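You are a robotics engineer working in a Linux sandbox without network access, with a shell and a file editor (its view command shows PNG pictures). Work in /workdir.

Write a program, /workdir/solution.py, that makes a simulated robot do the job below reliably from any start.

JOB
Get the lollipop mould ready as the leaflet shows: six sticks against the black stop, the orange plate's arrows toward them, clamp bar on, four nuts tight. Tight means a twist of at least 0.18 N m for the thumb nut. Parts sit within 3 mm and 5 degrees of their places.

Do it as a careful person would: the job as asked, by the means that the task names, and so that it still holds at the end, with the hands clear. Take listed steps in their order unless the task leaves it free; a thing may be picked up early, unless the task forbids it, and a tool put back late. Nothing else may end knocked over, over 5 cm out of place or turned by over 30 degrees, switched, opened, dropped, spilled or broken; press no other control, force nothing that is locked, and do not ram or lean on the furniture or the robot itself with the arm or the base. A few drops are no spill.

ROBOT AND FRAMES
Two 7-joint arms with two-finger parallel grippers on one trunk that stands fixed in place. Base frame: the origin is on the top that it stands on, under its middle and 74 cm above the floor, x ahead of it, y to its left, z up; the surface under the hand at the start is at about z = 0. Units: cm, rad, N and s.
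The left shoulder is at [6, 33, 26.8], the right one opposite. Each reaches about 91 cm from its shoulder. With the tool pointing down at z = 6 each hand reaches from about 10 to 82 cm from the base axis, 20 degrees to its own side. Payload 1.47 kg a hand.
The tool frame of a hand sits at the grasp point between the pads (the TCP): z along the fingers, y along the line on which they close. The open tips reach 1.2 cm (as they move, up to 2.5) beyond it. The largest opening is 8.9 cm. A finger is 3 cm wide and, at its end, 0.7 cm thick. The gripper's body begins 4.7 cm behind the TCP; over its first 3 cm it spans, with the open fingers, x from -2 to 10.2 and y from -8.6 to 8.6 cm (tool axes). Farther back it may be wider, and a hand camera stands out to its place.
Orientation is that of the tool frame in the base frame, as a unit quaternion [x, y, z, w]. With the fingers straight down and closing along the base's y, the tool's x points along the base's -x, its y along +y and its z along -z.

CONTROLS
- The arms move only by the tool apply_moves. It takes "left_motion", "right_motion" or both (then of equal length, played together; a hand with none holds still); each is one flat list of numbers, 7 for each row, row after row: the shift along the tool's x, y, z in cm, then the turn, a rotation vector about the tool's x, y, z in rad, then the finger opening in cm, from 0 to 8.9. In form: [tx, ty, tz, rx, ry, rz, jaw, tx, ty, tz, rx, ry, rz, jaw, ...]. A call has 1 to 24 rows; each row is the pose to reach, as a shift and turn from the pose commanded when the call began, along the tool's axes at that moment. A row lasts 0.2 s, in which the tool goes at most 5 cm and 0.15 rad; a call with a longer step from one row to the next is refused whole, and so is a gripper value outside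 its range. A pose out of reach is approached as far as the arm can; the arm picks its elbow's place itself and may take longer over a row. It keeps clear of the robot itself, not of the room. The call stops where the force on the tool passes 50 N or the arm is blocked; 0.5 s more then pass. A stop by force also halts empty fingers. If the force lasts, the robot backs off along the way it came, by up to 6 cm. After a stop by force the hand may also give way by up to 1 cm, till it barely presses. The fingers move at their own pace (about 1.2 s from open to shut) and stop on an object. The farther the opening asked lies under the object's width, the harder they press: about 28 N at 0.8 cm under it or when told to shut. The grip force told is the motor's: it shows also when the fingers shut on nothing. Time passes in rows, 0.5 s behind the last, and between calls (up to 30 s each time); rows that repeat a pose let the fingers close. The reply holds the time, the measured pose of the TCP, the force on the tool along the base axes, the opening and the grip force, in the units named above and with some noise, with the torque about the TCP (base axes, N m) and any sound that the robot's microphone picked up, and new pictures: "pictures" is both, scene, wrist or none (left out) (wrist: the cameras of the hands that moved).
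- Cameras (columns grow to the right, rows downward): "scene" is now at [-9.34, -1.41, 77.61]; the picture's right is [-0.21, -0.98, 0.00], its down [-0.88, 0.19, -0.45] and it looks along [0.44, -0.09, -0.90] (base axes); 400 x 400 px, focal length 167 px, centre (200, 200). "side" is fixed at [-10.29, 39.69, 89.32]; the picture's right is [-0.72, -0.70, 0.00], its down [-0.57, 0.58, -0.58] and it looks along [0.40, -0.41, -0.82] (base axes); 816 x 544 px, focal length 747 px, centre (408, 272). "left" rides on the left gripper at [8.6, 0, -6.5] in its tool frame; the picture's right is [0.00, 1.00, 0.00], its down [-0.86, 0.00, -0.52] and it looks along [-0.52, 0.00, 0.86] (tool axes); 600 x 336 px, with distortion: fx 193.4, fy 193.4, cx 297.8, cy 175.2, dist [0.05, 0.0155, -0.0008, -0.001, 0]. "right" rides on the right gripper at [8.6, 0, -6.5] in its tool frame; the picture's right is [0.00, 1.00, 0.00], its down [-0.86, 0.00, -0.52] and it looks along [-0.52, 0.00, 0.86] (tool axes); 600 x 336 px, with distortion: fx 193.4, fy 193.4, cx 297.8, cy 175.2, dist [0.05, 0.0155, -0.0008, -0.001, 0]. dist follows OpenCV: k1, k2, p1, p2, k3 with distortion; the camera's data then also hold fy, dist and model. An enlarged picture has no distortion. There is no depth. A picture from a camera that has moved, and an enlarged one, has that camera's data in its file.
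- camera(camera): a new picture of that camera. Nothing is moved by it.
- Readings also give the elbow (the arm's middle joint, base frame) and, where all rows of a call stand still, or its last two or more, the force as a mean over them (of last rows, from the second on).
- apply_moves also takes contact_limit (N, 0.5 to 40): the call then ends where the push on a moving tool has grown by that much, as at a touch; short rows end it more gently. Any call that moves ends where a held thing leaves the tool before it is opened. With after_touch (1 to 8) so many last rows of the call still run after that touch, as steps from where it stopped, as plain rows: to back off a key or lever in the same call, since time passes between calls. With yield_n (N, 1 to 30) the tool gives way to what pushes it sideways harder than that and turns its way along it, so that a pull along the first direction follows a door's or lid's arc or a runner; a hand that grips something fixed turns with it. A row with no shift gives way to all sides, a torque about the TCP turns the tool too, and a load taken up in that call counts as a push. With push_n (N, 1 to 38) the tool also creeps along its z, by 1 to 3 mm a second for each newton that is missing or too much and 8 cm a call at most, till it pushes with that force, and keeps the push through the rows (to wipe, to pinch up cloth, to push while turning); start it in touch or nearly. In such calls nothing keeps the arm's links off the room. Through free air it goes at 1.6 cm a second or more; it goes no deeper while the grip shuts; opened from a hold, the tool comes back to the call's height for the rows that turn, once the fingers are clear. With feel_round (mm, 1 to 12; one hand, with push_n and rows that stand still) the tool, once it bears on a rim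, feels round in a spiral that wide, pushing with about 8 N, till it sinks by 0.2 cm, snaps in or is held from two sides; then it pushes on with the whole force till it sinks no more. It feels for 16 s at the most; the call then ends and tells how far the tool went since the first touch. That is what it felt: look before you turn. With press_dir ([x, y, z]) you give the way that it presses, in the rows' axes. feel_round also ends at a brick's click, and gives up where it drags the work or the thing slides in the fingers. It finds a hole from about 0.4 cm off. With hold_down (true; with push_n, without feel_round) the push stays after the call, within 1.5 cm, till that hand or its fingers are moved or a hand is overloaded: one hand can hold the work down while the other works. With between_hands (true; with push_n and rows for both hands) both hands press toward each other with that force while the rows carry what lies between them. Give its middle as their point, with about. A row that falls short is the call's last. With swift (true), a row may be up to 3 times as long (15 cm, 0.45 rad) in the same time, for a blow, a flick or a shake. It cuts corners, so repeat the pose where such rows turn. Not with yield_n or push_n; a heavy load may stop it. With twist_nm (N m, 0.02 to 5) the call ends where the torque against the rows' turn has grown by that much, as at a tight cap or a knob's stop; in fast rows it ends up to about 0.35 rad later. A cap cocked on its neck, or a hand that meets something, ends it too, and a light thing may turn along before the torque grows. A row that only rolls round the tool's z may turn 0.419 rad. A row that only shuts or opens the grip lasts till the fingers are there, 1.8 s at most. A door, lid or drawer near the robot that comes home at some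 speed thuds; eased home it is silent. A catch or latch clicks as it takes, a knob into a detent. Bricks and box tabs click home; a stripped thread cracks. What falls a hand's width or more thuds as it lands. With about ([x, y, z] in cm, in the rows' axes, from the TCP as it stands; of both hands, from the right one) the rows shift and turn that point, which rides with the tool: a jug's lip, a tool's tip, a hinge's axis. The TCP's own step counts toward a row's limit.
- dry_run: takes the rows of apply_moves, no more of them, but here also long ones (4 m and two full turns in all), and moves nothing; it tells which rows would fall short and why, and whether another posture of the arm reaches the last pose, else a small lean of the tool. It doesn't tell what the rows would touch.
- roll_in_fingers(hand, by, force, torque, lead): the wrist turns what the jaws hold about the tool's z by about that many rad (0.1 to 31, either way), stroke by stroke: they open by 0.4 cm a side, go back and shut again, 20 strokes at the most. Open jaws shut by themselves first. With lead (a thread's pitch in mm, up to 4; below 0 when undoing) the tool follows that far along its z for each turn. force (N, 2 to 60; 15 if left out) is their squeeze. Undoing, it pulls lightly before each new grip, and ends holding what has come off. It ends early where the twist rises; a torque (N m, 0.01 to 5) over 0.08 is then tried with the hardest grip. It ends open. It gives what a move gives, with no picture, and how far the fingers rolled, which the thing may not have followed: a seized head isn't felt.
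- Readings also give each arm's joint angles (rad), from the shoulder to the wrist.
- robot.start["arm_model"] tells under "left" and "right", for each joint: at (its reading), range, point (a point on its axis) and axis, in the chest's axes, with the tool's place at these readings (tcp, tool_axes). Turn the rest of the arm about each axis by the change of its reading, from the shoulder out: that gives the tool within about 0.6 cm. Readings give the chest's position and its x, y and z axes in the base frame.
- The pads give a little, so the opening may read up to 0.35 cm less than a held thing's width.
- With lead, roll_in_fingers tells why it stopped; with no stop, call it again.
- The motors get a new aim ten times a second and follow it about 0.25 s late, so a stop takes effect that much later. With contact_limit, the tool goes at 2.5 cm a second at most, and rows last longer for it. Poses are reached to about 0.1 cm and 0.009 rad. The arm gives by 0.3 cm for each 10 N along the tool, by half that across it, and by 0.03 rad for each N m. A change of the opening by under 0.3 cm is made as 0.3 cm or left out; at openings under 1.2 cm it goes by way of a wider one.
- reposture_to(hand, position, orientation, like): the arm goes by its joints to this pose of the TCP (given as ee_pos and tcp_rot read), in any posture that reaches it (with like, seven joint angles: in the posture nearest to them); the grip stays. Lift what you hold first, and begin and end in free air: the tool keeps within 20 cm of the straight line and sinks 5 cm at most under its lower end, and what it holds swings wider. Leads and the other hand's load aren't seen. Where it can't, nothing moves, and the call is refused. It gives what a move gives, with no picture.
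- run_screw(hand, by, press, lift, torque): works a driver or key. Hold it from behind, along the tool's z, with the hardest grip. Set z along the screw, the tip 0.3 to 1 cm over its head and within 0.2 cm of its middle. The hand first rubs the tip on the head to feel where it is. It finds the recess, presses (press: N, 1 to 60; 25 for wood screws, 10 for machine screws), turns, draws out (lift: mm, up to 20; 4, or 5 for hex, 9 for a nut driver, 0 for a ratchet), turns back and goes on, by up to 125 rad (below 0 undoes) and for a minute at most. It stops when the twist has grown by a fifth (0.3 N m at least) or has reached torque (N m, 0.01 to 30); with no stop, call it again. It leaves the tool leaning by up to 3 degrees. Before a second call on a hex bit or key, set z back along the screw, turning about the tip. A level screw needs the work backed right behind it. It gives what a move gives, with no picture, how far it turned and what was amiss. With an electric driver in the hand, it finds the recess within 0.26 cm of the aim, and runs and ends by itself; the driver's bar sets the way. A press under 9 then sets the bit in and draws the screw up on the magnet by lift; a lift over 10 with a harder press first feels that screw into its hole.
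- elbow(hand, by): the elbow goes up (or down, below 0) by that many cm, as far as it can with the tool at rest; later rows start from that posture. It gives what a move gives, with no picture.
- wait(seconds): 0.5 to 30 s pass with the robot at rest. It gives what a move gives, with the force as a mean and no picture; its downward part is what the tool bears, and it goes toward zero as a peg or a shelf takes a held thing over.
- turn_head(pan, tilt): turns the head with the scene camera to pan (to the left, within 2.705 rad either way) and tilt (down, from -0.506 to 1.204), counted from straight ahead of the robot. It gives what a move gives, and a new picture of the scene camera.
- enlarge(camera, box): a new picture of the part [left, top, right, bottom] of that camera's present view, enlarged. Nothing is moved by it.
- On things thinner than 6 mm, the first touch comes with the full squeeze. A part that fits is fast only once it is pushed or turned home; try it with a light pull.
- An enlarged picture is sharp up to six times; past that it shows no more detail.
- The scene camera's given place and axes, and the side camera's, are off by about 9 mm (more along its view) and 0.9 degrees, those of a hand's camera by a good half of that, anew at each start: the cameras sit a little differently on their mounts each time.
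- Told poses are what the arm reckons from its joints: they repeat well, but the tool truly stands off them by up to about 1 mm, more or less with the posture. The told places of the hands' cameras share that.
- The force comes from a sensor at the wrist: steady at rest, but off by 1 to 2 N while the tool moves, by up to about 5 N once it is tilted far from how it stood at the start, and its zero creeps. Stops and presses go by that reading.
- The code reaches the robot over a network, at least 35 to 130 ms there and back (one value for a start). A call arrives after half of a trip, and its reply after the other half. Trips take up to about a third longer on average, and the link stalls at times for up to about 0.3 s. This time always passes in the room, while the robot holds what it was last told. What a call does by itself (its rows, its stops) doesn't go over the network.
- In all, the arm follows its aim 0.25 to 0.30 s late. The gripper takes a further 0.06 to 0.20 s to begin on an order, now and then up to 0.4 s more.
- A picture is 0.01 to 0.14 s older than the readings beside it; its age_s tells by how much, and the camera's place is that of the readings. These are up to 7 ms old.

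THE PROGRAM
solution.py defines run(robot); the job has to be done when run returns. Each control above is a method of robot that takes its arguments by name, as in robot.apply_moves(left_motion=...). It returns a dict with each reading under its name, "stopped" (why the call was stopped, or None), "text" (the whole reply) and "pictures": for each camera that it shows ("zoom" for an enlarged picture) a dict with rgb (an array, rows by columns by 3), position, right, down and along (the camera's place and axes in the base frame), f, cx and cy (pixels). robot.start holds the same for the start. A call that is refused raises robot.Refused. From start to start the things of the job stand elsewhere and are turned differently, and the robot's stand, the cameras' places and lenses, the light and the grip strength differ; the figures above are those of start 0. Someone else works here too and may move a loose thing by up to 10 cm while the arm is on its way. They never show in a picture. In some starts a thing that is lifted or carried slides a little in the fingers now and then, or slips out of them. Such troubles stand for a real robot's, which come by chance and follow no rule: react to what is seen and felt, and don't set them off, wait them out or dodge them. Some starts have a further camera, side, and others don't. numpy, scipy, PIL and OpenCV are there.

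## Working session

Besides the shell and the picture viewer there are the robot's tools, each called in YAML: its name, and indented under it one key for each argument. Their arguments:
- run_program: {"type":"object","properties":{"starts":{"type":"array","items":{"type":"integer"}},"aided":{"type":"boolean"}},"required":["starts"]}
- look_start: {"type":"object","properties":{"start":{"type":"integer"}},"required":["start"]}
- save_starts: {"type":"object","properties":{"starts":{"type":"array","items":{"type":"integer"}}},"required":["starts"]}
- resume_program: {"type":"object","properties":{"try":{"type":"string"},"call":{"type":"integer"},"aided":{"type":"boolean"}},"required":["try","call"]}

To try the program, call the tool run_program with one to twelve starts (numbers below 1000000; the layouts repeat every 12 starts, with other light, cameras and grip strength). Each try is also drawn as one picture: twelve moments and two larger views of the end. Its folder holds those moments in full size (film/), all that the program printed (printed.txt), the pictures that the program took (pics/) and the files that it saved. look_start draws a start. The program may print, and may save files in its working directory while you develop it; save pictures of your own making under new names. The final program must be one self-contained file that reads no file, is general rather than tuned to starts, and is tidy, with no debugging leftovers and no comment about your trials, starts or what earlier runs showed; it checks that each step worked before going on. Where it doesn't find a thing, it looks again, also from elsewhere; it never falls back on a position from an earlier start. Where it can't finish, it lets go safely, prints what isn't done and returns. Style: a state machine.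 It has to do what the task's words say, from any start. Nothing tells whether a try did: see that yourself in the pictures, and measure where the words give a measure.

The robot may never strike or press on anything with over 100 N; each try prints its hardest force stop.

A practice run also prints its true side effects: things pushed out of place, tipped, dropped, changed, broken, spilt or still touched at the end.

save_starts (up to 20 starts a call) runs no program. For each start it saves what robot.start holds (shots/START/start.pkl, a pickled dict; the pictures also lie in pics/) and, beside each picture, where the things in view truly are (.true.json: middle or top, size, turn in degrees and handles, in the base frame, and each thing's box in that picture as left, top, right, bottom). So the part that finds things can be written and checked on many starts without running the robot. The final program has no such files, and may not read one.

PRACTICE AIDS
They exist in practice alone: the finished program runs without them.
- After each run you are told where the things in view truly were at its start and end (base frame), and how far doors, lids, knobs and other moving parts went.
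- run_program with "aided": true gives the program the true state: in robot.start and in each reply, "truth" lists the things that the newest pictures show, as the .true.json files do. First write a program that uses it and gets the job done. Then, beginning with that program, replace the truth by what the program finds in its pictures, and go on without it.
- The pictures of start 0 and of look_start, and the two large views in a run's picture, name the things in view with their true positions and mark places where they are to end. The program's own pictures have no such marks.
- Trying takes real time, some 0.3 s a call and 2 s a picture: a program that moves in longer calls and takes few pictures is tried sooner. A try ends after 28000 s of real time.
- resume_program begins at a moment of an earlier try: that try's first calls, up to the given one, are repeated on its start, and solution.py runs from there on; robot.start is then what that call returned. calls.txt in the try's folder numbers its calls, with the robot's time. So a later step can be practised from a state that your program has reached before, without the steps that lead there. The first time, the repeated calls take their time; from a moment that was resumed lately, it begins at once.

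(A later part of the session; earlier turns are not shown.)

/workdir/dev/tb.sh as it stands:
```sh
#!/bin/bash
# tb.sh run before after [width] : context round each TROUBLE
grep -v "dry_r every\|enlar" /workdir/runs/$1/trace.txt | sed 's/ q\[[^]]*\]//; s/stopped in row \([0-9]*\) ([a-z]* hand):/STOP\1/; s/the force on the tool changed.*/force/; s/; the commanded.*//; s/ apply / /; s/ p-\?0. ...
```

run_program:
  starts: [48,49,50,51,52,53,54,55,56,57,58,59]
  aided: true

```text
start 48: the program ran to its end; ended at 1018 s after 702 calls; force stops 0; side effects: none; picture: runs/023_start48/film.png
truly, at the start (base frame, cm): lollipop mould base middle [18.7, -8.5, 2.0], turned -91.0 degrees; lollipop stick middle [32.4, 24.1, 1.9], turned -80.0 degrees; lollipop stick middle [33.0, 20.5, 1.9], turned -80.0 degrees; lollipop stick middle [33.7, 17.0, 1.9], turned -80.0 degrees; lollipop stick middle [34.3, 13.5, 1.9], turned -80.0 degrees; lollipop stick middle [34.9, 9.9, 1.9], turned -80.0 degrees; lollipop stick middle [35.6, 6.4, 1.9], turned -80.0 degrees; mould top plate middle [31.6, -43.6, 1.9], turned -114.0 degrees; clamp bar middle [24.3, -40.3, 1.8], turned -114.0 degrees; thumb nut middle [30.4, 30.5, 0.8], turned -100.0 degrees; thumb nut middle [16.9, 14.9, 0.8], turned -102.0 degrees; thumb nut middle [19.2, 9.8, 0.8], turned -81.0 degrees; thumb nut middle [35.3, -2.0, 0.8], turned -116.0 degrees; mould leaflet middle [52.0, -7.2, 13.3], turned -90.0 degrees; stick rest middle [34.0, 15.2, 1.1], turned -80.0 degrees; cocoa butter tub middle [63.5, 23.5, 4.8], turned -90.0 degrees
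truly, at the end (base frame, cm): lollipop mould base middle [19.0, -7.8, 2.0], turned -89.0 degrees; lollipop stick middle [18.0, -17.7, 2.0], turned -89.0 degrees; lollipop stick middle [17.9, -13.8, 2.0], turned -89.0 degrees; lollipop stick middle [17.9, -9.8, 2.0], turned -89.0 degrees; lollipop stick middle [17.9, -5.8, 2.0], turned -89.0 degrees; lollipop stick middle [17.9, 2.2, 2.0], turned -89.0 degrees; lollipop stick middle [17.9, -1.8, 2.0], turned -89.0 degrees; mould top plate middle [22.7, -7.7, 2.5], turned -89.0 degrees; clamp bar middle [14.9, -7.9, 2.6], turned -89.0 degrees; thumb nut middle [15.0, -20.9, 3.7], turned 142.0 degrees; thumb nut middle [14.7, 5.3, 3.7], turned -174.0 degrees; thumb nut middle [22.8, -20.8, 3.7], turned -149.0 degrees; thumb nut middle [22.5, 5.4, 3.7], turned -178.0 degrees; milk powder tub middle [63.5, -62.0, 4.8], turned -90.0 degrees; plate rest middle [27.9, -42.0, 0.7], turned -114.0 degrees; icing sugar tub middle [63.5, -43.5, 4.8], turned -90.0 degrees
nut 1: the left hand was stopped on its way
The mould is ready.
sim 1018s real 1507s

start 49: the program ran to its end; ended at 1042 s after 686 calls; force stops 0; side effects: none; picture: runs/023_start49/film.png
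truly, at the start (base frame, cm): lollipop mould base middle [18.7, -3.6, 2.0], turned -100.0 degrees; lollipop stick middle [34.6, 24.9, 1.9], turned -89.0 degrees; lollipop stick middle [34.7, 21.3, 1.9], turned -89.0 degrees; lollipop stick middle [34.7, 17.7, 1.9], turned -89.0 degrees; lollipop stick middle [34.8, 14.1, 1.9], turned -89.0 degrees; lollipop stick middle [34.8, 10.5, 1.9], turned -89.0 degrees; lollipop stick middle [34.9, 6.9, 1.9], turned -89.0 degrees; mould top plate middle [29.8, -41.0, 1.9], turned -108.0 degrees; clamp bar middle [22.2, -38.5, 1.8], turned -108.0 degrees; thumb nut middle [14.8, 25.9, 0.8], turned -57.0 degrees; thumb nut middle [29.8, 30.9, 0.8], turned -88.0 degrees; thumb nut middle [25.6, 24.6, 0.8], turned -109.0 degrees; thumb nut middle [23.6, 16.7, 0.8], turned -103.0 degrees; mould leaflet middle [60.7, -4.7, 13.3], turned -85.0 degrees; sprinkles tub middle [63.5, 47.0, 4.8], turned -90.0 degrees; stick rest middle [34.8, 15.9, 1.1], turned -89.0 degrees
truly, at the end (base frame, cm): lollipop mould base middle [18.7, -3.5, 2.0], turned -100.0 degrees; lollipop stick middle [18.7, 2.6, 2.0], turned -100.0 degrees; lollipop stick middle [19.4, 6.5, 2.0], turned -100.0 degrees; lollipop stick middle [17.9, -1.4, 2.0], turned -100.0 degrees; lollipop stick middle [17.2, -5.3, 2.0], turned -100.0 degrees; lollipop stick middle [16.5, -9.2, 2.0], turned -101.0 degrees; lollipop stick middle [15.8, -13.2, 2.0], turned -100.0 degrees; mould top plate middle [22.3, -4.1, 2.5], turned -100.0 degrees; clamp bar middle [14.6, -2.7, 2.6], turned 80.0 degrees; thumb nut middle [17.0, 10.1, 3.7], turned -155.0 degrees; thumb nut middle [12.3, -15.7, 3.7], turned -169.0 degrees; thumb nut middle [20.0, -17.1, 3.7], turned 174.0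 degrees; thumb nut middle [24.6, 8.7, 3.7], turned -122.0 degrees; milk powder tub middle [63.5, -57.0, 4.8], turned -90.0 degrees; plate rest middle [26.0, -39.7, 0.7], turned -108.0 degrees; sprinkles tub middle [63.5, 47.0, 4.8], turned -90.0 degrees
stick 6: it does not sit right
The mould is ready.
sim 1042s real 1488s

start 50: the program ran to its end; ended at 980 s after 682 calls; force stops 0; side effects: none; picture: runs/023_start50/film.png
truly, at the start (base frame, cm): lollipop mould base middle [20.2, -4.6, 2.0], turned -99.0 degrees; lollipop stick middle [33.5, 34.6, 1.9], turned -66.0 degrees; lollipop stick middle [35.0, 31.3, 1.9], turned -66.0 degrees; lollipop stick middle [36.4, 27.9, 1.9], turned -66.0 degrees; lollipop stick middle [37.8, 24.6, 1.9], turned -66.0 degrees; lollipop stick middle [39.3, 21.3, 1.9], turned -66.0 degrees; lollipop stick middle [40.7, 18.0, 1.9], turned -66.0 degrees; mould top plate middle [26.8, -40.6, 1.9], turned -96.0 degrees; clamp bar middle [18.8, -39.8, 1.8], turned -96.0 degrees; thumb nut middle [22.5, 35.5, 0.8], turned -94.0 degrees; thumb nut middle [25.0, 26.0, 0.8], turned -106.0 degrees; thumb nut middle [15.7, 15.8, 0.8], turned -50.0 degrees; thumb nut middle [26.0, 17.5, 0.8], turned -89.0 degrees; mould leaflet middle [60.3, -3.2, 13.3], turned -95.0 degrees; sprinkles tub middle [63.5, 47.0, 4.8], turned -90.0 degrees; stick rest middle [37.1, 26.2, 1.1], turned -66.0 degrees
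truly, at the end (base frame, cm): lollipop mould base middle [20.1, -4.7, 2.0], turned -99.0 degrees; lollipop stick middle [19.3, -2.5, 2.0], turned -99.0 degrees; lollipop stick middle [19.9, 1.4, 2.0], turned -99.0 degrees; lollipop stick middle [20.5, 5.4, 2.0], turned -99.0 degrees; lollipop stick middle [18.7, -6.4, 2.0], turned -99.0 degrees; lollipop stick middle [18.1, -10.4, 2.0], turned -99.0 degrees; lollipop stick middle [17.5, -14.3, 2.0], turned -99.0 degrees; mould top plate middle [23.8, -5.3, 2.5], turned -99.0 degrees; clamp bar middle [16.1, -4.0, 2.6], turned 81.0 degrees; thumb nut middle [18.0, 8.9, 3.7], turned -167.0 degrees; thumb nut middle [14.1, -17.0, 3.7], turned 158.0 degrees; thumb nut middle [21.8, -18.2, 3.7], turned -116.0 degrees; thumb nut middle [25.7, 7.7, 3.7], turned -117.0 degrees; milk powder tub middle [63.5, -57.0, 4.8], turned -90.0 degrees; plate rest middle [22.8, -40.2, 0.7], turned -96.0 degrees; sprinkles tub middle [63.5, 47.0, 4.8], turned -90.0 degrees
The mould is ready.
sim 980s real 1451s

start 51: the program ran to its end; ended at 1098 s after 749 calls; force stops 0; side effects: none; picture: runs/023_start51/film.png
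truly, at the start (base frame, cm): lollipop mould base middle [14.6, -11.2, 2.0], turned -92.0 degrees; lollipop stick middle [33.9, 24.5, 1.9], turned -98.0 degrees; lollipop stick middle [33.4, 21.0, 1.9], turned -98.0 degrees; lollipop stick middle [32.8, 17.4, 1.9], turned -98.0 degrees; lollipop stick middle [32.3, 13.8, 1.9], turned -98.0 degrees; lollipop stick middle [31.8, 10.3, 1.9], turned -98.0 degrees; lollipop stick middle [31.3, 6.7, 1.9], turned -98.0 degrees; mould top plate middle [31.3, -45.2, 1.9], turned -82.0 degrees; clamp bar middle [23.3, -46.3, 1.8], turned -82.0 degrees; thumb nut middle [22.8, 28.1, 0.8], turned -113.0 degrees; thumb nut middle [6.0, 11.8, 0.8], turned -51.0 degrees; thumb nut middle [14.7, 9.2, 0.8], turned -101.0 degrees; thumb nut middle [21.6, 9.3, 0.8], turned -98.0 degrees; mould leaflet middle [50.2, -9.6, 13.3], turned -90.0 degrees; sprinkles tub middle [58.5, 42.0, 4.8], turned -90.0 degrees; stick rest middle [32.6, 15.6, 1.1], turned -98.0 degrees
truly, at the end (base frame, cm): lollipop mould base middle [17.5, -8.8, 2.0], turned -79.0 degrees; lollipop stick middle [16.8, -11.0, 2.0], turned -79.0 degrees; lollipop stick middle [18.4, -18.9, 2.0], turned -79.0 degrees; lollipop stick middle [17.6, -14.9, 2.0], turned -78.0 degrees; lollipop stick middle [16.0, -7.1, 2.0], turned -79.0 degrees; lollipop stick middle [15.2, -3.1, 2.0], turned -79.0 degrees; lollipop stick middle [14.4, 0.8, 2.0], turned -79.0 degrees; mould top plate middle [21.1, -8.1, 2.5], turned -79.0 degrees; clamp bar middle [13.4, -9.6, 2.6], turned 101.0 degrees; thumb nut middle [10.9, 3.2, 3.7], turned 122.0 degrees; thumb nut middle [23.7, -21.0, 3.7], turned -64.0 degrees; thumb nut middle [16.0, -22.5, 3.7], turned -151.0 degrees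; thumb nut middle [18.5, 4.7, 3.7], turned -121.0 degrees; milk powder tub middle [58.5, -62.0, 4.8], turned -90.0 degrees; plate rest middle [27.3, -45.7, 0.7], turned -82.0 degrees; icing sugar tub middle [58.5, -43.5, 4.8], turned -90.0 degrees
stick 5: it slipped out of the fingers
nut 2: the left hand was stopped on its way
The mould is ready.
sim 1098s real 1506s

start 52: the program ran to its end; ended at 1026 s after 696 calls; force stops 0; side effects: none; picture: runs/023_start52/film.png
truly, at the start (base frame, cm): lollipop mould base middle [19.2, -13.4, 2.0], turned -92.0 degrees; lollipop stick middle [33.6, 25.3, 1.9], turned -79.0 degrees; lollipop stick middle [34.3, 21.8, 1.9], turned -79.0 degrees; lollipop stick middle [35.0, 18.2, 1.9], turned -79.0 degrees; lollipop stick middle [35.7, 14.7, 1.9], turned -79.0 degrees; lollipop stick middle [36.3, 11.2, 1.9], turned -79.0 degrees; lollipop stick middle [37.0, 7.6, 1.9], turned -79.0 degrees; mould top plate middle [30.7, -51.8, 1.9], turned -102.0 degrees; clamp bar middle [22.9, -50.2, 1.8], turned -102.0 degrees; thumb nut middle [17.9, 25.0, 0.8], turned -103.0 degrees; thumb nut middle [14.8, 12.9, 0.8], turned -93.0 degrees; thumb nut middle [20.2, 14.3, 0.8], turned -62.0 degrees; thumb nut middle [36.0, -6.7, 0.8], turned -59.0 degrees; mould leaflet middle [55.5, -14.9, 13.3], turned -88.0 degrees; stick rest middle [35.3, 16.4, 1.1], turned -79.0 degrees; cocoa butter tub middle [63.5, 18.5, 4.8], turned -90.0 degrees
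truly, at the end (base frame, cm): lollipop mould base middle [21.1, -12.3, 2.0], turned -81.0 degrees; lollipop stick middle [21.6, -22.3, 2.0], turned -80.0 degrees; lollipop stick middle [21.0, -18.4, 2.0], turned -80.0 degrees; lollipop stick middle [18.4, -2.6, 2.0], turned -81.0 degrees; lollipop stick middle [19.0, -6.6, 2.0], turned -81.0 degrees; lollipop stick middle [19.7, -10.5, 2.0], turned -81.0 degrees; lollipop stick middle [20.3, -14.4, 2.0], turned -80.0 degrees; mould top plate middle [24.8, -11.7, 2.5], turned -81.0 degrees; clamp bar middle [17.1, -13.0, 2.6], turned 99.0 degrees; thumb nut middle [14.9, 0.0, 3.7], turned -140.0 degrees; thumb nut middle [26.9, -24.6, 3.7], turned -99.0 degrees; thumb nut middle [19.2, -25.9, 3.7], turned -69.0 degrees; thumb nut middle [22.6, 1.3, 3.7], turned -94.0 degrees; plate rest middle [26.8, -51.0, 0.7], turned -102.0 degrees; blue plug middle [25.7, 83.5, 0.6], turned -90.0 degrees; milk powder tub middle [63.5, -67.0, 4.8], turned -90.0 degrees
The mould is ready.
sim 1026s real 1469s

start 53: the program ran to its end; ended at 1052 s after 720 calls; force stops 0; side effects: none; picture: runs/023_start53/film.png
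truly, at the start (base frame, cm): lollipop mould base middle [15.8, -3.9, 2.0], turned -85.0 degrees; lollipop stick middle [32.7, 27.2, 1.9], turned -95.0 degrees; lollipop stick middle [32.3, 23.6, 1.9], turned -95.0 degrees; lollipop stick middle [32.0, 20.0, 1.9], turned -95.0 degrees; lollipop stick middle [31.7, 16.4, 1.9], turned -95.0 degrees; lollipop stick middle [31.4, 12.9, 1.9], turned -95.0 degrees; lollipop stick middle [31.1, 9.3, 1.9], turned -95.0 degrees; mould top plate middle [30.1, -38.1, 1.9], turned -79.0 degrees; clamp bar middle [22.2, -39.6, 1.8], turned -79.0 degrees; thumb nut middle [29.3, 33.9, 0.8], turned -98.0 degrees; thumb nut middle [6.6, 14.8, 0.8], turned -87.0 degrees; thumb nut middle [12.5, 15.6, 0.8], turned -117.0 degrees; thumb nut middle [21.8, 18.6, 0.8], turned -94.0 degrees; mould leaflet middle [51.9, -6.2, 13.3], turned -87.0 degrees; sprinkles tub middle [58.5, 47.0, 4.8], turned -90.0 degrees; cocoa butter tub middle [58.5, 28.5, 4.8], turned -90.0 degrees
truly, at the end (base frame, cm): lollipop mould base middle [15.8, -3.9, 2.0], turned -85.0 degrees; lollipop stick middle [14.1, 2.0, 2.0], turned -85.0 degrees; lollipop stick middle [13.8, 6.0, 2.0], turned -85.0 degrees; lollipop stick middle [15.6, -13.9, 2.0], turned -85.0 degrees; lollipop stick middle [15.2, -10.0, 2.0], turned -85.0 degrees; lollipop stick middle [14.9, -6.0, 2.0], turned -85.0 degrees; lollipop stick middle [14.5, -2.0, 2.0], turned -85.0 degrees; mould top plate middle [19.4, -3.5, 2.5], turned -85.0 degrees; clamp bar middle [11.7, -4.3, 2.6], turned 95.0 degrees; thumb nut middle [18.3, 9.5, 3.7], turned -149.0 degrees; thumb nut middle [10.5, 8.8, 3.7], turned -142.0 degrees; thumb nut middle [20.6, -16.6, 3.7], turned -150.0 degrees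; thumb nut middle [12.9, -17.3, 3.7], turned -129.0 degrees; milk powder tub middle [58.5, -57.0, 4.8], turned -90.0 degrees; sprinkles tub middle [58.5, 47.0, 4.8], turned -90.0 degrees; plate rest middle [26.2, -38.9, 0.7], turned -79.0 degrees
clamp bar: it does not sit right
The mould is ready.
sim 1052s real 1534s

start 54: the program ran to its end; ended at 964 s after 651 calls; force stops 0; side effects: none; picture: runs/023_start54/film.png
truly, at the start (base frame, cm): lollipop mould base middle [26.2, -8.7, 2.0], turned -85.0 degrees; lollipop stick middle [33.5, 28.1, 1.9], turned -90.0 degrees; lollipop stick middle [33.5, 24.5, 1.9], turned -90.0 degrees; lollipop stick middle [33.5, 20.9, 1.9], turned -90.0 degrees; lollipop stick middle [33.5, 17.3, 1.9], turned -90.0 degrees; lollipop stick middle [33.5, 13.7, 1.9], turned -90.0 degrees; lollipop stick middle [33.5, 10.1, 1.9], turned -90.0 degrees; mould top plate middle [27.4, -41.4, 1.9], turned -85.0 degrees; clamp bar middle [19.4, -42.1, 1.8], turned -85.0 degrees; thumb nut middle [13.0, 24.0, 0.8], turned -103.0 degrees; thumb nut middle [14.6, 17.3, 0.8], turned -93.0 degrees; thumb nut middle [14.6, 11.6, 0.8], turned -82.0 degrees; thumb nut middle [25.2, 12.9, 0.8], turned -116.0 degrees; mould leaflet middle [55.1, -9.4, 13.3], turned -74.0 degrees; stick rest middle [33.5, 19.0, 1.1], turned -90.0 degrees; sprinkles tub middle [63.5, 42.0, 4.8], turned -90.0 degrees
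truly, at the end (base frame, cm): lollipop mould base middle [26.2, -8.6, 2.0], turned -85.0 degrees; lollipop stick middle [24.3, 1.3, 2.0], turned -85.0 degrees; lollipop stick middle [26.0, -18.7, 2.0], turned -85.0 degrees; lollipop stick middle [25.6, -14.7, 2.0], turned -85.0 degrees; lollipop stick middle [25.3, -10.7, 2.0], turned -85.0 degrees; lollipop stick middle [24.9, -6.7, 2.0], turned -85.0 degrees; lollipop stick middle [24.6, -2.7, 2.0], turned -85.0 degrees; mould top plate middle [29.9, -8.2, 2.5], turned -85.0 degrees; clamp bar middle [22.1, -8.9, 2.6], turned -85.0 degrees; thumb nut middle [21.0, 4.1, 3.7], turned -113.0 degrees; thumb nut middle [31.0, -21.3, 3.7], turned -130.0 degrees; thumb nut middle [23.2, -22.0, 3.7], turned -90.0 degrees; thumb nut middle [28.8, 4.8, 3.7], turned -167.0 degrees; milk powder tub middle [63.5, -62.0, 4.8], turned -90.0 degrees; blue plug middle [25.7, 88.5, 0.6], turned -90.0 degrees; plate rest middle [23.4, -41.8, 0.7], turned -85.0 degrees
The mould is ready.
sim 964s real 1488s

start 55: the program ran to its end; ended at 1042 s after 733 calls; force stops 0; side effects: none; picture: runs/023_start55/film.png
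truly, at the start (base frame, cm): lollipop mould base middle [25.3, -9.9, 2.0], turned -83.0 degrees; lollipop stick middle [37.6, 29.6, 1.9], turned -82.0 degrees; lollipop stick middle [38.1, 26.1, 1.9], turned -82.0 degrees; lollipop stick middle [38.6, 22.5, 1.9], turned -82.0 degrees; lollipop stick middle [39.1, 18.9, 1.9], turned -82.0 degrees; lollipop stick middle [39.6, 15.4, 1.9], turned -82.0 degrees; lollipop stick middle [40.2, 11.8, 1.9], turned -82.0 degrees; mould top plate middle [28.8, -45.7, 1.9], turned -66.0 degrees; clamp bar middle [21.5, -49.0, 1.8], turned -66.0 degrees; thumb nut middle [21.1, 32.1, 0.8], turned -63.0 degrees; thumb nut middle [23.3, 23.8, 0.8], turned -66.0 degrees; thumb nut middle [20.3, 14.7, 0.8], turned -99.0 degrees; thumb nut middle [22.0, 9.7, 0.8], turned -69.0 degrees; mould leaflet middle [61.9, -10.2, 13.3], turned -93.0 degrees; sprinkles tub middle [68.5, 42.0, 4.8], turned -90.0 degrees; stick rest middle [38.9, 20.7, 1.1], turned -82.0 degrees
truly, at the end (base frame, cm): lollipop mould base middle [25.2, -9.9, 2.0], turned -82.0 degrees; lollipop stick middle [23.9, -8.1, 2.0], turned -82.0 degrees; lollipop stick middle [22.8, -0.2, 2.0], turned -82.0 degrees; lollipop stick middle [23.4, -4.1, 2.0], turned -82.0 degrees; lollipop stick middle [24.4, -12.1, 2.0], turned -82.0 degrees; lollipop stick middle [25.0, -16.0, 2.0], turned -82.0 degrees; lollipop stick middle [25.5, -20.0, 2.0], turned -82.0 degrees; mould top plate middle [28.9, -9.4, 2.5], turned -82.0 degrees; clamp bar middle [21.1, -10.6, 2.6], turned -82.0 degrees; thumb nut middle [19.4, 2.5, 3.7], turned -113.0 degrees; thumb nut middle [30.7, -22.4, 3.7], turned -122.0 degrees; thumb nut middle [22.9, -23.5, 3.7], turned -118.0 degrees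; thumb nut middle [27.1, 3.6, 3.7], turned -91.0 degrees; plate rest middle [25.2, -47.4, 0.7], turned -66.0 degrees; blue plug middle [30.6, 88.5, 0.6], turned -90.0 degrees; milk powder tub middle [68.5, -62.0, 4.8], turned -90.0 degrees
nut 3: the fingers did not get hold of it
The mould is ready.
sim 1042s real 1504s

start 56: the program ran to its end; ended at 1122 s after 773 calls; force stops 0; side effects: none; picture: runs/023_start56/film.png
truly, at the start (base frame, cm): lollipop mould base middle [25.6, -6.0, 2.0], turned -100.0 degrees; lollipop stick middle [32.8, 32.1, 1.9], turned -85.0 degrees; lollipop stick middle [33.1, 28.5, 1.9], turned -85.0 degrees; lollipop stick middle [33.4, 24.9, 1.9], turned -85.0 degrees; lollipop stick middle [33.8, 21.3, 1.9], turned -85.0 degrees; lollipop stick middle [34.1, 17.7, 1.9], turned -85.0 degrees; lollipop stick middle [34.4, 14.1, 1.9], turned -85.0 degrees; mould top plate middle [34.1, -41.4, 1.9], turned -103.0 degrees; clamp bar middle [26.3, -39.5, 1.8], turned -103.0 degrees; thumb nut middle [12.7, 24.6, 0.8], turned -109.0 degrees; thumb nut middle [21.2, 29.1, 0.8], turned -104.0 degrees; thumb nut middle [12.7, 13.5, 0.8], turned -100.0 degrees; thumb nut middle [24.7, 15.7, 0.8], turned -99.0 degrees; mould leaflet middle [52.1, -2.5, 13.3], turned -92.0 degrees; sprinkles tub middle [63.5, 47.0, 4.8], turned -90.0 degrees; stick rest middle [33.6, 23.0, 1.1], turned -85.0 degrees
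truly, at the end (base frame, cm): lollipop mould base middle [25.6, -6.0, 2.0], turned -100.0 degrees; lollipop stick middle [26.3, 4.1, 2.0], turned -100.0 degrees; lollipop stick middle [23.4, -11.7, 2.0], turned -100.0 degrees; lollipop stick middle [22.7, -15.7, 2.0], turned -100.0 degrees; lollipop stick middle [24.1, -7.8, 2.0], turned 80.0 degrees; lollipop stick middle [24.9, -3.8, 2.0], turned -100.0 degrees; lollipop stick middle [25.6, 0.1, 2.0], turned -100.0 degrees; mould top plate middle [29.3, -6.6, 2.5], turned -100.0 degrees; clamp bar middle [21.5, -5.3, 2.6], turned -100.0 degrees; thumb nut middle [26.9, -19.5, 3.7], turned -122.0 degrees; thumb nut middle [19.2, -18.2, 3.7], turned -156.0 degrees; thumb nut middle [23.9, 7.6, 3.7], turned -110.0 degrees; thumb nut middle [31.5, 6.2, 3.7], turned -157.0 degrees; milk powder tub middle [63.5, -57.0, 4.8], turned -90.0 degrees; plate rest middle [30.2, -40.5, 0.7], turned -103.0 degrees; sprinkles tub middle [63.5, 47.0, 4.8], turned -90.0 degrees
stick 1: the left hand was stopped on its way
The mould is ready.
sim 1122s real 1537s

start 57: the program ran to its end; ended at 977 s after 647 calls; force stops 0; side effects: none; picture: runs/023_start57/film.png
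truly, at the start (base frame, cm): lollipop mould base middle [23.3, -8.5, 2.0], turned -82.0 degrees; lollipop stick middle [38.3, 22.6, 1.9], turned -62.0 degrees; lollipop stick middle [40.0, 19.4, 1.9], turned -62.0 degrees; lollipop stick middle [41.7, 16.3, 1.9], turned -62.0 degrees; lollipop stick middle [43.4, 13.1, 1.9], turned -62.0 degrees; lollipop stick middle [45.0, 9.9, 1.9], turned -62.0 degrees; lollipop stick middle [46.7, 6.7, 1.9], turned -62.0 degrees; mould top plate middle [28.1, -45.3, 1.9], turned -67.0 degrees; clamp bar middle [20.7, -48.5, 1.8], turned -67.0 degrees; thumb nut middle [20.9, 28.6, 0.8], turned -85.0 degrees; thumb nut middle [24.5, 18.0, 0.8], turned -94.0 degrees; thumb nut middle [17.5, 16.0, 0.8], turned -62.0 degrees; thumb nut middle [24.8, 10.4, 0.8], turned -84.0 degrees; stick rest middle [42.5, 14.6, 1.1], turned -62.0 degrees; mould leaflet middle [65.5, -8.5, 13.3], turned -96.0 degrees; cocoa butter tub middle [68.5, 23.5, 4.8], turned -90.0 degrees
truly, at the end (base frame, cm): lollipop mould base middle [23.4, -8.5, 2.0], turned -82.0 degrees; lollipop stick middle [23.7, -18.5, 2.0], turned -82.0 degrees; lollipop stick middle [23.1, -14.6, 2.0], turned -82.0 degrees; lollipop stick middle [22.6, -10.6, 2.0], turned -82.0 degrees; lollipop stick middle [22.0, -6.6, 2.0], turned -82.0 degrees; lollipop stick middle [21.5, -2.7, 2.0], turned -82.0 degrees; lollipop stick middle [20.9, 1.3, 2.0], turned -82.0 degrees; mould top plate middle [27.0, -7.9, 2.5], turned -82.0 degrees; clamp bar middle [19.3, -9.0, 2.6], turned -82.0 degrees; thumb nut middle [17.5, 4.0, 3.7], turned -119.0 degrees; thumb nut middle [21.1, -22.0, 3.7], turned -129.0 degrees; thumb nut middle [28.8, -20.9, 3.7], turned -125.0 degrees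; thumb nut middle [25.2, 5.0, 3.7], turned -116.0 degrees; plate rest middle [24.4, -46.9, 0.7], turned -67.0 degrees; blue plug middle [30.7, 88.5, 0.6], turned -90.0 degrees; milk powder tub middle [68.5, -62.0, 4.8], turned -90.0 degrees
The mould is ready.
sim 977s real 1380s

start 58: the program ran to its end; ended at 1651 s after 1152 calls; force stops 0; side effects: none; picture: runs/023_start58/film.png
truly, at the start (base frame, cm): lollipop mould base middle [20.1, 14.7, 2.0], turned -96.0 degrees; lollipop stick middle [35.8, 55.6, 1.9], turned -94.0 degrees; lollipop stick middle [35.5, 52.0, 1.9], turned -94.0 degrees; lollipop stick middle [35.3, 48.4, 1.9], turned -94.0 degrees; lollipop stick middle [35.0, 44.9, 1.9], turned -94.0 degrees; lollipop stick middle [34.7, 41.3, 1.9], turned -94.0 degrees; lollipop stick middle [34.5, 37.7, 1.9], turned -94.0 degrees; mould top plate middle [22.0, -18.9, 1.9], turned -91.0 degrees; clamp bar middle [14.0, -18.9, 1.8], turned -91.0 degrees; thumb nut middle [19.0, 48.4, 0.8], turned -73.0 degrees; thumb nut middle [16.7, 35.5, 0.8], turned -68.0 degrees; thumb nut middle [18.9, 42.1, 0.8], turned -109.0 degrees; thumb nut middle [31.7, 25.3, 0.8], turned -88.0 degrees; mould leaflet middle [52.8, 18.1, 13.3], turned -92.0 degrees; stick rest middle [35.1, 46.6, 1.1], turned -94.0 degrees; icing sugar tub middle [63.5, -18.5, 4.8], turned -90.0 degrees
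truly, at the end (base frame, cm): lollipop mould base middle [20.8, 13.7, 2.0], turned -105.0 degrees; lollipop stick middle [22.3, 23.6, 2.0], turned 75.0 degrees; lollipop stick middle [20.2, 15.9, 2.0], turned 75.0 degrees; lollipop stick middle [19.2, 12.0, 2.0], turned 75.0 degrees; lollipop stick middle [18.2, 8.2, 2.0], turned 75.0 degrees; lollipop stick middle [17.2, 4.3, 2.0], turned -105.0 degrees; lollipop stick middle [21.2, 19.8, 2.0], turned 75.0 degrees; mould top plate middle [24.3, 12.7, 2.5], turned -105.0 degrees; clamp bar middle [16.8, 14.7, 2.6], turned 75.0 degrees; thumb nut middle [27.7, 25.4, 3.7], turned -144.0 degrees; thumb nut middle [21.0, 0.1, 3.7], turned -128.0 degrees; thumb nut middle [13.4, 2.1, 3.7], turned 149.0 degrees; thumb nut middle [20.2, 27.4, 3.7], turned -145.0 degrees; stick rest middle [35.1, 46.6, 1.1], turned -94.0 degrees; sprinkles tub middle [63.5, 67.0, 4.8], turned -90.0 degrees; cocoa butter tub middle [63.5, 48.5, 4.8], turned -90.0 degrees
clamp bar: it has moved in the fingers
clamp bar: it has moved in the fingers
clamp bar: it has moved in the fingers
clamp bar: it has moved in the fingers
clamp bar: it came to rest 12 mm too high
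nut 1: it does not come up with the fingers
nut 1: the left hand cannot get down to it
nut 3: it does not come up with the fingers
nut 4: it does not come up with the fingers
nut 4: it does not come up with the fingers
The mould is ready.
sim 1651s real 2168s

start 59: the program ran to its end; ended at 1012 s after 691 calls; force stops 0; side effects: none; picture: runs/023_start59/film.png
truly, at the start (base frame, cm): lollipop mould base middle [25.6, -10.1, 2.0], turned -81.0 degrees; lollipop stick middle [42.0, 15.6, 1.9], turned -78.0 degrees; lollipop stick middle [42.7, 12.1, 1.9], turned -78.0 degrees; lollipop stick middle [43.5, 8.6, 1.9], turned -78.0 degrees; lollipop stick middle [44.2, 5.0, 1.9], turned -78.0 degrees; lollipop stick middle [44.9, 1.5, 1.9], turned -78.0 degrees; lollipop stick middle [45.7, -2.0, 1.9], turned -78.0 degrees; mould top plate middle [43.0, -44.8, 1.9], turned -111.0 degrees; clamp bar middle [35.6, -41.9, 1.8], turned -111.0 degrees; thumb nut middle [16.9, 29.6, 0.8], turned -85.0 degrees; thumb nut middle [35.9, 22.2, 0.8], turned -52.0 degrees; thumb nut middle [24.7, 13.5, 0.8], turned -102.0 degrees; thumb nut middle [33.1, 10.7, 0.8], turned -89.0 degrees; mould leaflet middle [63.9, -6.9, 13.3], turned -89.0 degrees; stick rest middle [43.8, 6.7, 1.1], turned -78.0 degrees; cocoa butter tub middle [68.5, 23.5, 4.8], turned -90.0 degrees
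truly, at the end (base frame, cm): lollipop mould base middle [25.6, -10.1, 2.0], turned -81.0 degrees; lollipop stick middle [24.3, -8.3, 2.0], turned -81.0 degrees; lollipop stick middle [24.9, -12.2, 2.0], turned -81.0 degrees; lollipop stick middle [25.5, -16.2, 2.0], turned -81.0 degrees; lollipop stick middle [26.1, -20.1, 2.0], turned -81.0 degrees; lollipop stick middle [23.8, -4.3, 2.0], turned -81.0 degrees; lollipop stick middle [23.2, -0.3, 2.0], turned -82.0 degrees; mould top plate middle [29.3, -9.5, 2.5], turned -81.0 degrees; clamp bar middle [21.6, -10.7, 2.6], turned -81.0 degrees; thumb nut middle [19.5, 2.2, 3.7], turned -141.0 degrees; thumb nut middle [31.3, -22.4, 3.7], turned -139.0 degrees; thumb nut middle [23.6, -23.7, 3.7], turned -135.0 degrees; thumb nut middle [27.2, 3.4, 3.7], turned -152.0 degrees; plate rest middle [39.3, -43.3, 0.7], turned -111.0 degrees; blue plug middle [30.7, 88.5, 0.6], turned -90.0 degrees; milk powder tub middle [68.5, -62.0, 4.8], turned -90.0 degrees
The mould is ready.
sim 1012s real 1405s
```

```bash
cd /workdir; for r in 48 51 56; do echo "#### $r"; dev/tb.sh 023_start$r 5 3 230 "TROUBLE.*stopped on" | uniq; done
```

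```text
#### 48
344 421.7 L3 [35.33,-1.99,8.6] y135.0 l-0.00 w3.8 g0.0 F[-0.9,0.5,0.9] 
345 426.4 L20 [35.33,-2.01,2.78] y135.0 l-0.00 w3.8 g0.1 F[-0.8,0.5,0.8] 
346 427.8 L1 [35.33,-2.01,2.77] y135.0 l-0.00 w2.56 g23.5 F[-0.7,0.6,0.8] 
347 429.2 L4 [35.3,-2.0,4.3] y135.0 l-0.00 w2.52 g0.3 F[-0.5,0.7,0.9] 
348 429.8 L2 [35.3,-1.96,4.81] y135.0 l-0.00 w1.6 g0.0 F[-0.7,0.8,0.7] STOP1 the held thing left the tool
   # TROUBLE pick the left hand was stopped on its way
== nut 1:recover t=430 call=348
349 431.2 L1 [35.3,-1.97,4.8] y135.0 l-0.00 w3.41 g0.1 F[-0.6,0.8,0.8] 
350 432.4 L2 [35.32,-2.0,12.03] y135.0 l-0.00 w3.41 g0.1 F[-0.5,0.6,1.1] 
#### 51
475 636.0 L3 [14.72,9.29,8.65] y135.0 l-0.00 w3.75 g0.1 F[0.4,0.2,0.6] 
476 640.7 L20 [14.7,9.22,2.78] y135.0 l-0.00 w3.75 g0.1 F[0.4,0.1,0.6] 
477 642.1 L1 [14.7,9.21,2.79] y135.0 l-0.00 w2.61 g25.1 F[0.3,0.1,0.7] 
478 643.5 L4 [14.72,9.22,4.32] y135.0 l-0.00 w2.37 g0.9 F[0.6,-0.3,0.6] 
479 644.0 L2 [14.7,9.18,4.76] y135.0 l0.00 w1.56 g0.0 F[0.6,0.1,0.3] STOP1 the held thing left the tool
   # TROUBLE pick the left hand was stopped on its way
== nut 2:recover t=644 call=479
480 645.3 L1 [14.71,9.18,4.74] y135.0 l-0.00 w3.36 g0.1 F[0.6,-0.1,0.5] 
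481 646.3 L2 [14.64,9.21,11.94] y135.0 l0.00 w3.36 g0.0 F[0.5,0.0,0.6] 
#### 56
44 58.4 L1 [33.75,21.29,4.01] y-175.0 l0.00 w0.48 g23.5 F[-0.2,-0.1,-0.1] 
45 59.9 L4 [33.78,21.29,5.56] y-175.0 l0.00 w0.48 g23.2 F[-0.1,0.0,-0.3] 
46 60.8 L1 [33.7,21.36,8.63] y-174.8 l0.00 w0.24 g1.0 F[-0.3,0.0,-0.1] 
== stick 1:carry t=61 call=46
48 61.5 L11 [34.22,19.26,8.64] y-175.8 l0.00 w0.0 g20.7 F[0.2,-0.3,-0.1] STOP1 the held thing left the tool
   # TROUBLE carry the left hand was stopped on its way
== stick 1:recover t=62 call=48
49 62.7 L1 [34.24,19.22,8.65] y-175.9 l0.00 w1.41 g0.0 F[-0.1,0.0,0.1] 
50 63.5 L1 [34.23,19.23,12.04] y-175.9 l0.00 w1.41 g0.0 F[0.0,-0.1,0.2] 
```

```bash
cd /workdir && echo "#### 49"; dev/tb.sh 023_start49 16 0 160 "TROUBLE insp"; echo "#### 53"; dev/tb.sh 023_start53 22 14 160 "TROUBLE insp"; echo "#### 55"; dev/tb.sh 023_start55 10 8 160
```

```text
#### 49
   # part in tool [-0.06, 0.02, 2.07] y89.9 true ([-0.07, 0.02, 2.12], -100.0)
== stick 6:track_mould t=240 call=195
   # fit assembly [41] sup 0.82 [18.54, -3.54, -0.0] y-10.1 d [-0.0, -0.3, -0.1, 0.0, 0.3, -1.8]
   # grip [-0.06, 0.02, 2.07] true ([-0.07, 0.02, 2.12], -100.0)
== stick 6:lay t=240 call=196
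197 241.9 L2 [19.65,6.42,5.38] y-10.0 l0.00 w0.48 g22.5 F[0.3,0.2,0.3] 
198 244.4 L9 [19.63,6.42,4.07] y-10.0 l0.00 w0.48 g22.5 F[0.1,-0.1,0.4] STOP9 force
199 245.2 L1 [19.63,6.45,4.16] y-10.0 l0.00 w0.48 g22.1 F[0.3,0.1,0.1] 
200 247.7 L14 [19.33,6.47,4.18] y-10.0 l0.00 w0.48 g22.5 F[0.9,-0.3,0.2] STOP9 force
201 249.5 L1 [19.33,6.48,4.17] y-10.0 l0.00 w1.41 g0.0 F[0.2,-0.2,0.4] 
202 250.6 L2 [19.25,6.5,11.97] y-10.0 l0.00 w1.41 g0.1 F[0.1,-0.1,0.1] 
== stick 6:inspect t=251 call=202
== stick 6:check_place t=251 call=202
205 252.9 L2 [20.16,11.38,11.99] y-10.0 l0.00 w1.41 g0.1 F[0.4,0.2,0.1] 
   # fit stick [42, 43] sup 0.74 [18.79, 6.58, 2.18] y-98.9 p0.111 r0.001 d [-0.0, -6.2, 1.8, 111.7, -0.0, 20.7]
   # TROUBLE check_place it does not sit right
   # TROUBLE inspect it does not sit right
#### 53
== clamp bar:carry t=383 call=301
302 384.2 R1 [22.22,-39.93,11.99] y-79.5 l0.50 w1.8 g22.6 F[0.4,-0.6,-0.6] 
REFUSED reposture_to it found no way there; nothing moved
303 385.9 repos R0 [36.1,-45.86,24.84] y-46.5 l0.01 w1.8 g21.9 F[-0.2,0.0,-0.8] 
304 392.8 repos R0 [11.67,-3.98,11.99] y95.3 l0.50 w1.8 g22.0 F[0.2,0.8,-2.3] 
305 393.6 R1 [11.63,-4.08,8.56] y95.3 l0.51 w1.8 g21.7 F[0.0,0.6,-1.9] 
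== clamp bar:measure_grip t=394 call=305
   # fit clamp bar [67] sup 0.95 [11.66, -4.36, 5.94] y5.1 p-0.005 r0.004 d [-0.0, 0.4, -0.0, 0.0, 0.0, -1.2]
   # part in tool [-1.03, -0.0, 2.43] y90.2 p-0.479 r0.001 true ([-1.04, 0.06, 2.53], 96.0)
== clamp bar:track_mould t=395 call=307
   # fit assembly [68] sup 0.92 [15.6, -4.01, 0.08] y5.3 p-0.001 r0.000 d [0.5, -0.6, -0.0, -1.3, -0.2, 2.1]
   # grip [-1.03, -0.0, 2.43] true ([-1.04, 0.06, 2.53], 96.0)
== clamp bar:lower t=395 call=308
309 396.1 R2 [11.66,-4.1,7.14] y95.2 l0.50 w1.8 g21.7 F[-0.2,0.7,-2.2] 
310 399.3 R13 [11.72,-4.1,5.11] y95.2 l0.50 w1.8 g22.2 F[0.3,0.9,-1.5] STOP13 force
311 400.6 R1 [11.72,-4.1,5.11] y95.2 l0.50 w2.36 g0.1 F[0.0,0.5,-1.2] 
312 401.6 R2 [11.66,-4.16,11.93] y95.3 l0.50 w2.36 g0.1 F[0.2,0.5,-1.2] 
== clamp bar:inspect t=402 call=312
== clamp bar:check_place t=402 call=312
315 403.9 R2 [16.6,-3.67,12.04] y95.3 l0.50 w2.36 g0.1 F[0.0,0.3,-0.8] 
   # fit clamp bar [69, 70] sup 0.98 [11.74, -4.41, 2.44] y5.0 p0.006 r-0.058 d [0.1, -0.4, 1.4, 6.1, 57.9, -4.8]
   # TROUBLE check_place it does not sit right
   # TROUBLE inspect it does not sit right
== clamp bar:recover t=405 call=317
== clamp bar:find t=405 call=317
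== clamp bar:approach t=405 call=317
318 406.5 R1 [16.59,-3.7,12.02] y95.3 l0.50 w4.96 g0.0 F[0.1,0.4,-1.0] 
319 410.9 repos R0 [11.54,-0.44,12.03] y-85.1 l0.01 w4.96 g0.0 F[0.1,-0.1,-0.4] 
323 413.4 R2 [16.57,0.02,11.72] y-85.2 l0.01 w4.96 g0.1 F[0.5,-0.1,0.1] 
   # fit clamp bar [71, 72] sup 0.83 [11.61, -4.5, 2.26] y-175.0 p0.006 r0.148 d [1.2, 0.7, -1.9, 12.1, -90.7, -0.9]
   # true ([-0.1, -0.09, 0.0], 95.0)
== clamp bar:pick t=414 call=325
326 416.0 R3 [11.61,-0.51,8.56] y-84.7 l-0.01 w2.94 g0.1 F[0.5,-0.4,-0.4] 
327 419.2 R13 [11.59,-0.45,4.81] y-84.7 l-0.01 w2.94 g0.0 F[0.3,0.0,-0.5] 
328 420.7 R1 [11.63,-0.43,4.86] y-84.7 l-0.01 w1.89 g24.7 F[0.9,0.1,0.4] 
329 422.1 R4 [11.6,-0.49,6.26] y-84.7 l-0.01 w1.89 g24.5 F[0.3,0.3,-1.3] 
330 423.0 R1 [11.69,-0.47,8.56] y-84.7 l-0.01 w1.89 g24.1 F[0.5,0.5,-1.4] 
#### 55
== nut 3:approach t=711 call=524
525 713.1 L1 [26.97,-26.3,11.96] y-125.9 l-0.01 w3.76 g0.2 F[-0.3,0.2,0.4] 
526 716.0 repos L0 [23.39,23.58,11.99] y119.9 l-0.30 w3.76 g0.0 F[-0.6,0.6,0.3] 
530 718.2 L2 [19.04,21.03,12.0] y119.9 l-0.30 w3.76 g0.1 F[-0.5,0.6,0.2] 
   # fit nut [102, 103] sup 1.00 [23.28, 23.83, 0.03] y30.0 d [0.7, 0.2, -0.5, 0.0, -0.0, -0.0]
   # true ([0.0, -0.03, 0.05], -66.0)
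== nut 3:pick t=719 call=532
533 720.6 L3 [23.42,23.55,8.57] y120.0 l-0.30 w3.76 g0.0 F[0.0,0.2,0.2] 
534 725.0 L19 [23.41,23.63,3.12] y120.0 l-0.30 w3.76 g0.2 F[-0.1,0.3,0.4] 
535 726.2 L1 [23.41,23.63,3.12] y119.9 l-0.30 w1.56 g0.1 F[-0.3,0.2,0.1] 
   # TROUBLE pick the fingers did not get hold of it
== nut 3:recover t=726 call=535
536 727.4 L1 [23.41,23.63,3.11] y119.9 l-0.30 w3.35 g0.0 F[-0.2,0.3,0.3] 
537 728.6 L3 [23.39,23.57,11.93] y119.9 l-0.30 w3.35 g0.0 F[-0.2,0.3,0.3] 
== nut 3:find t=729 call=537
== nut 3:survey t=729 call=537
538 730.2 L1 [23.38,23.57,11.96] y119.9 l-0.30 w8.88 g0.1 F[-0.6,0.4,0.5] 
539 733.5 repos L0 [25.67,-10.02,19.62] y7.9 l0.40 w8.88 g0.0 F[-0.2,-0.2,0.0] 
542 735.6 L2 [24.98,-5.01,19.59] y8.0 l0.40 w8.88 g0.0 F[-0.3,0.6,0.0] 
```

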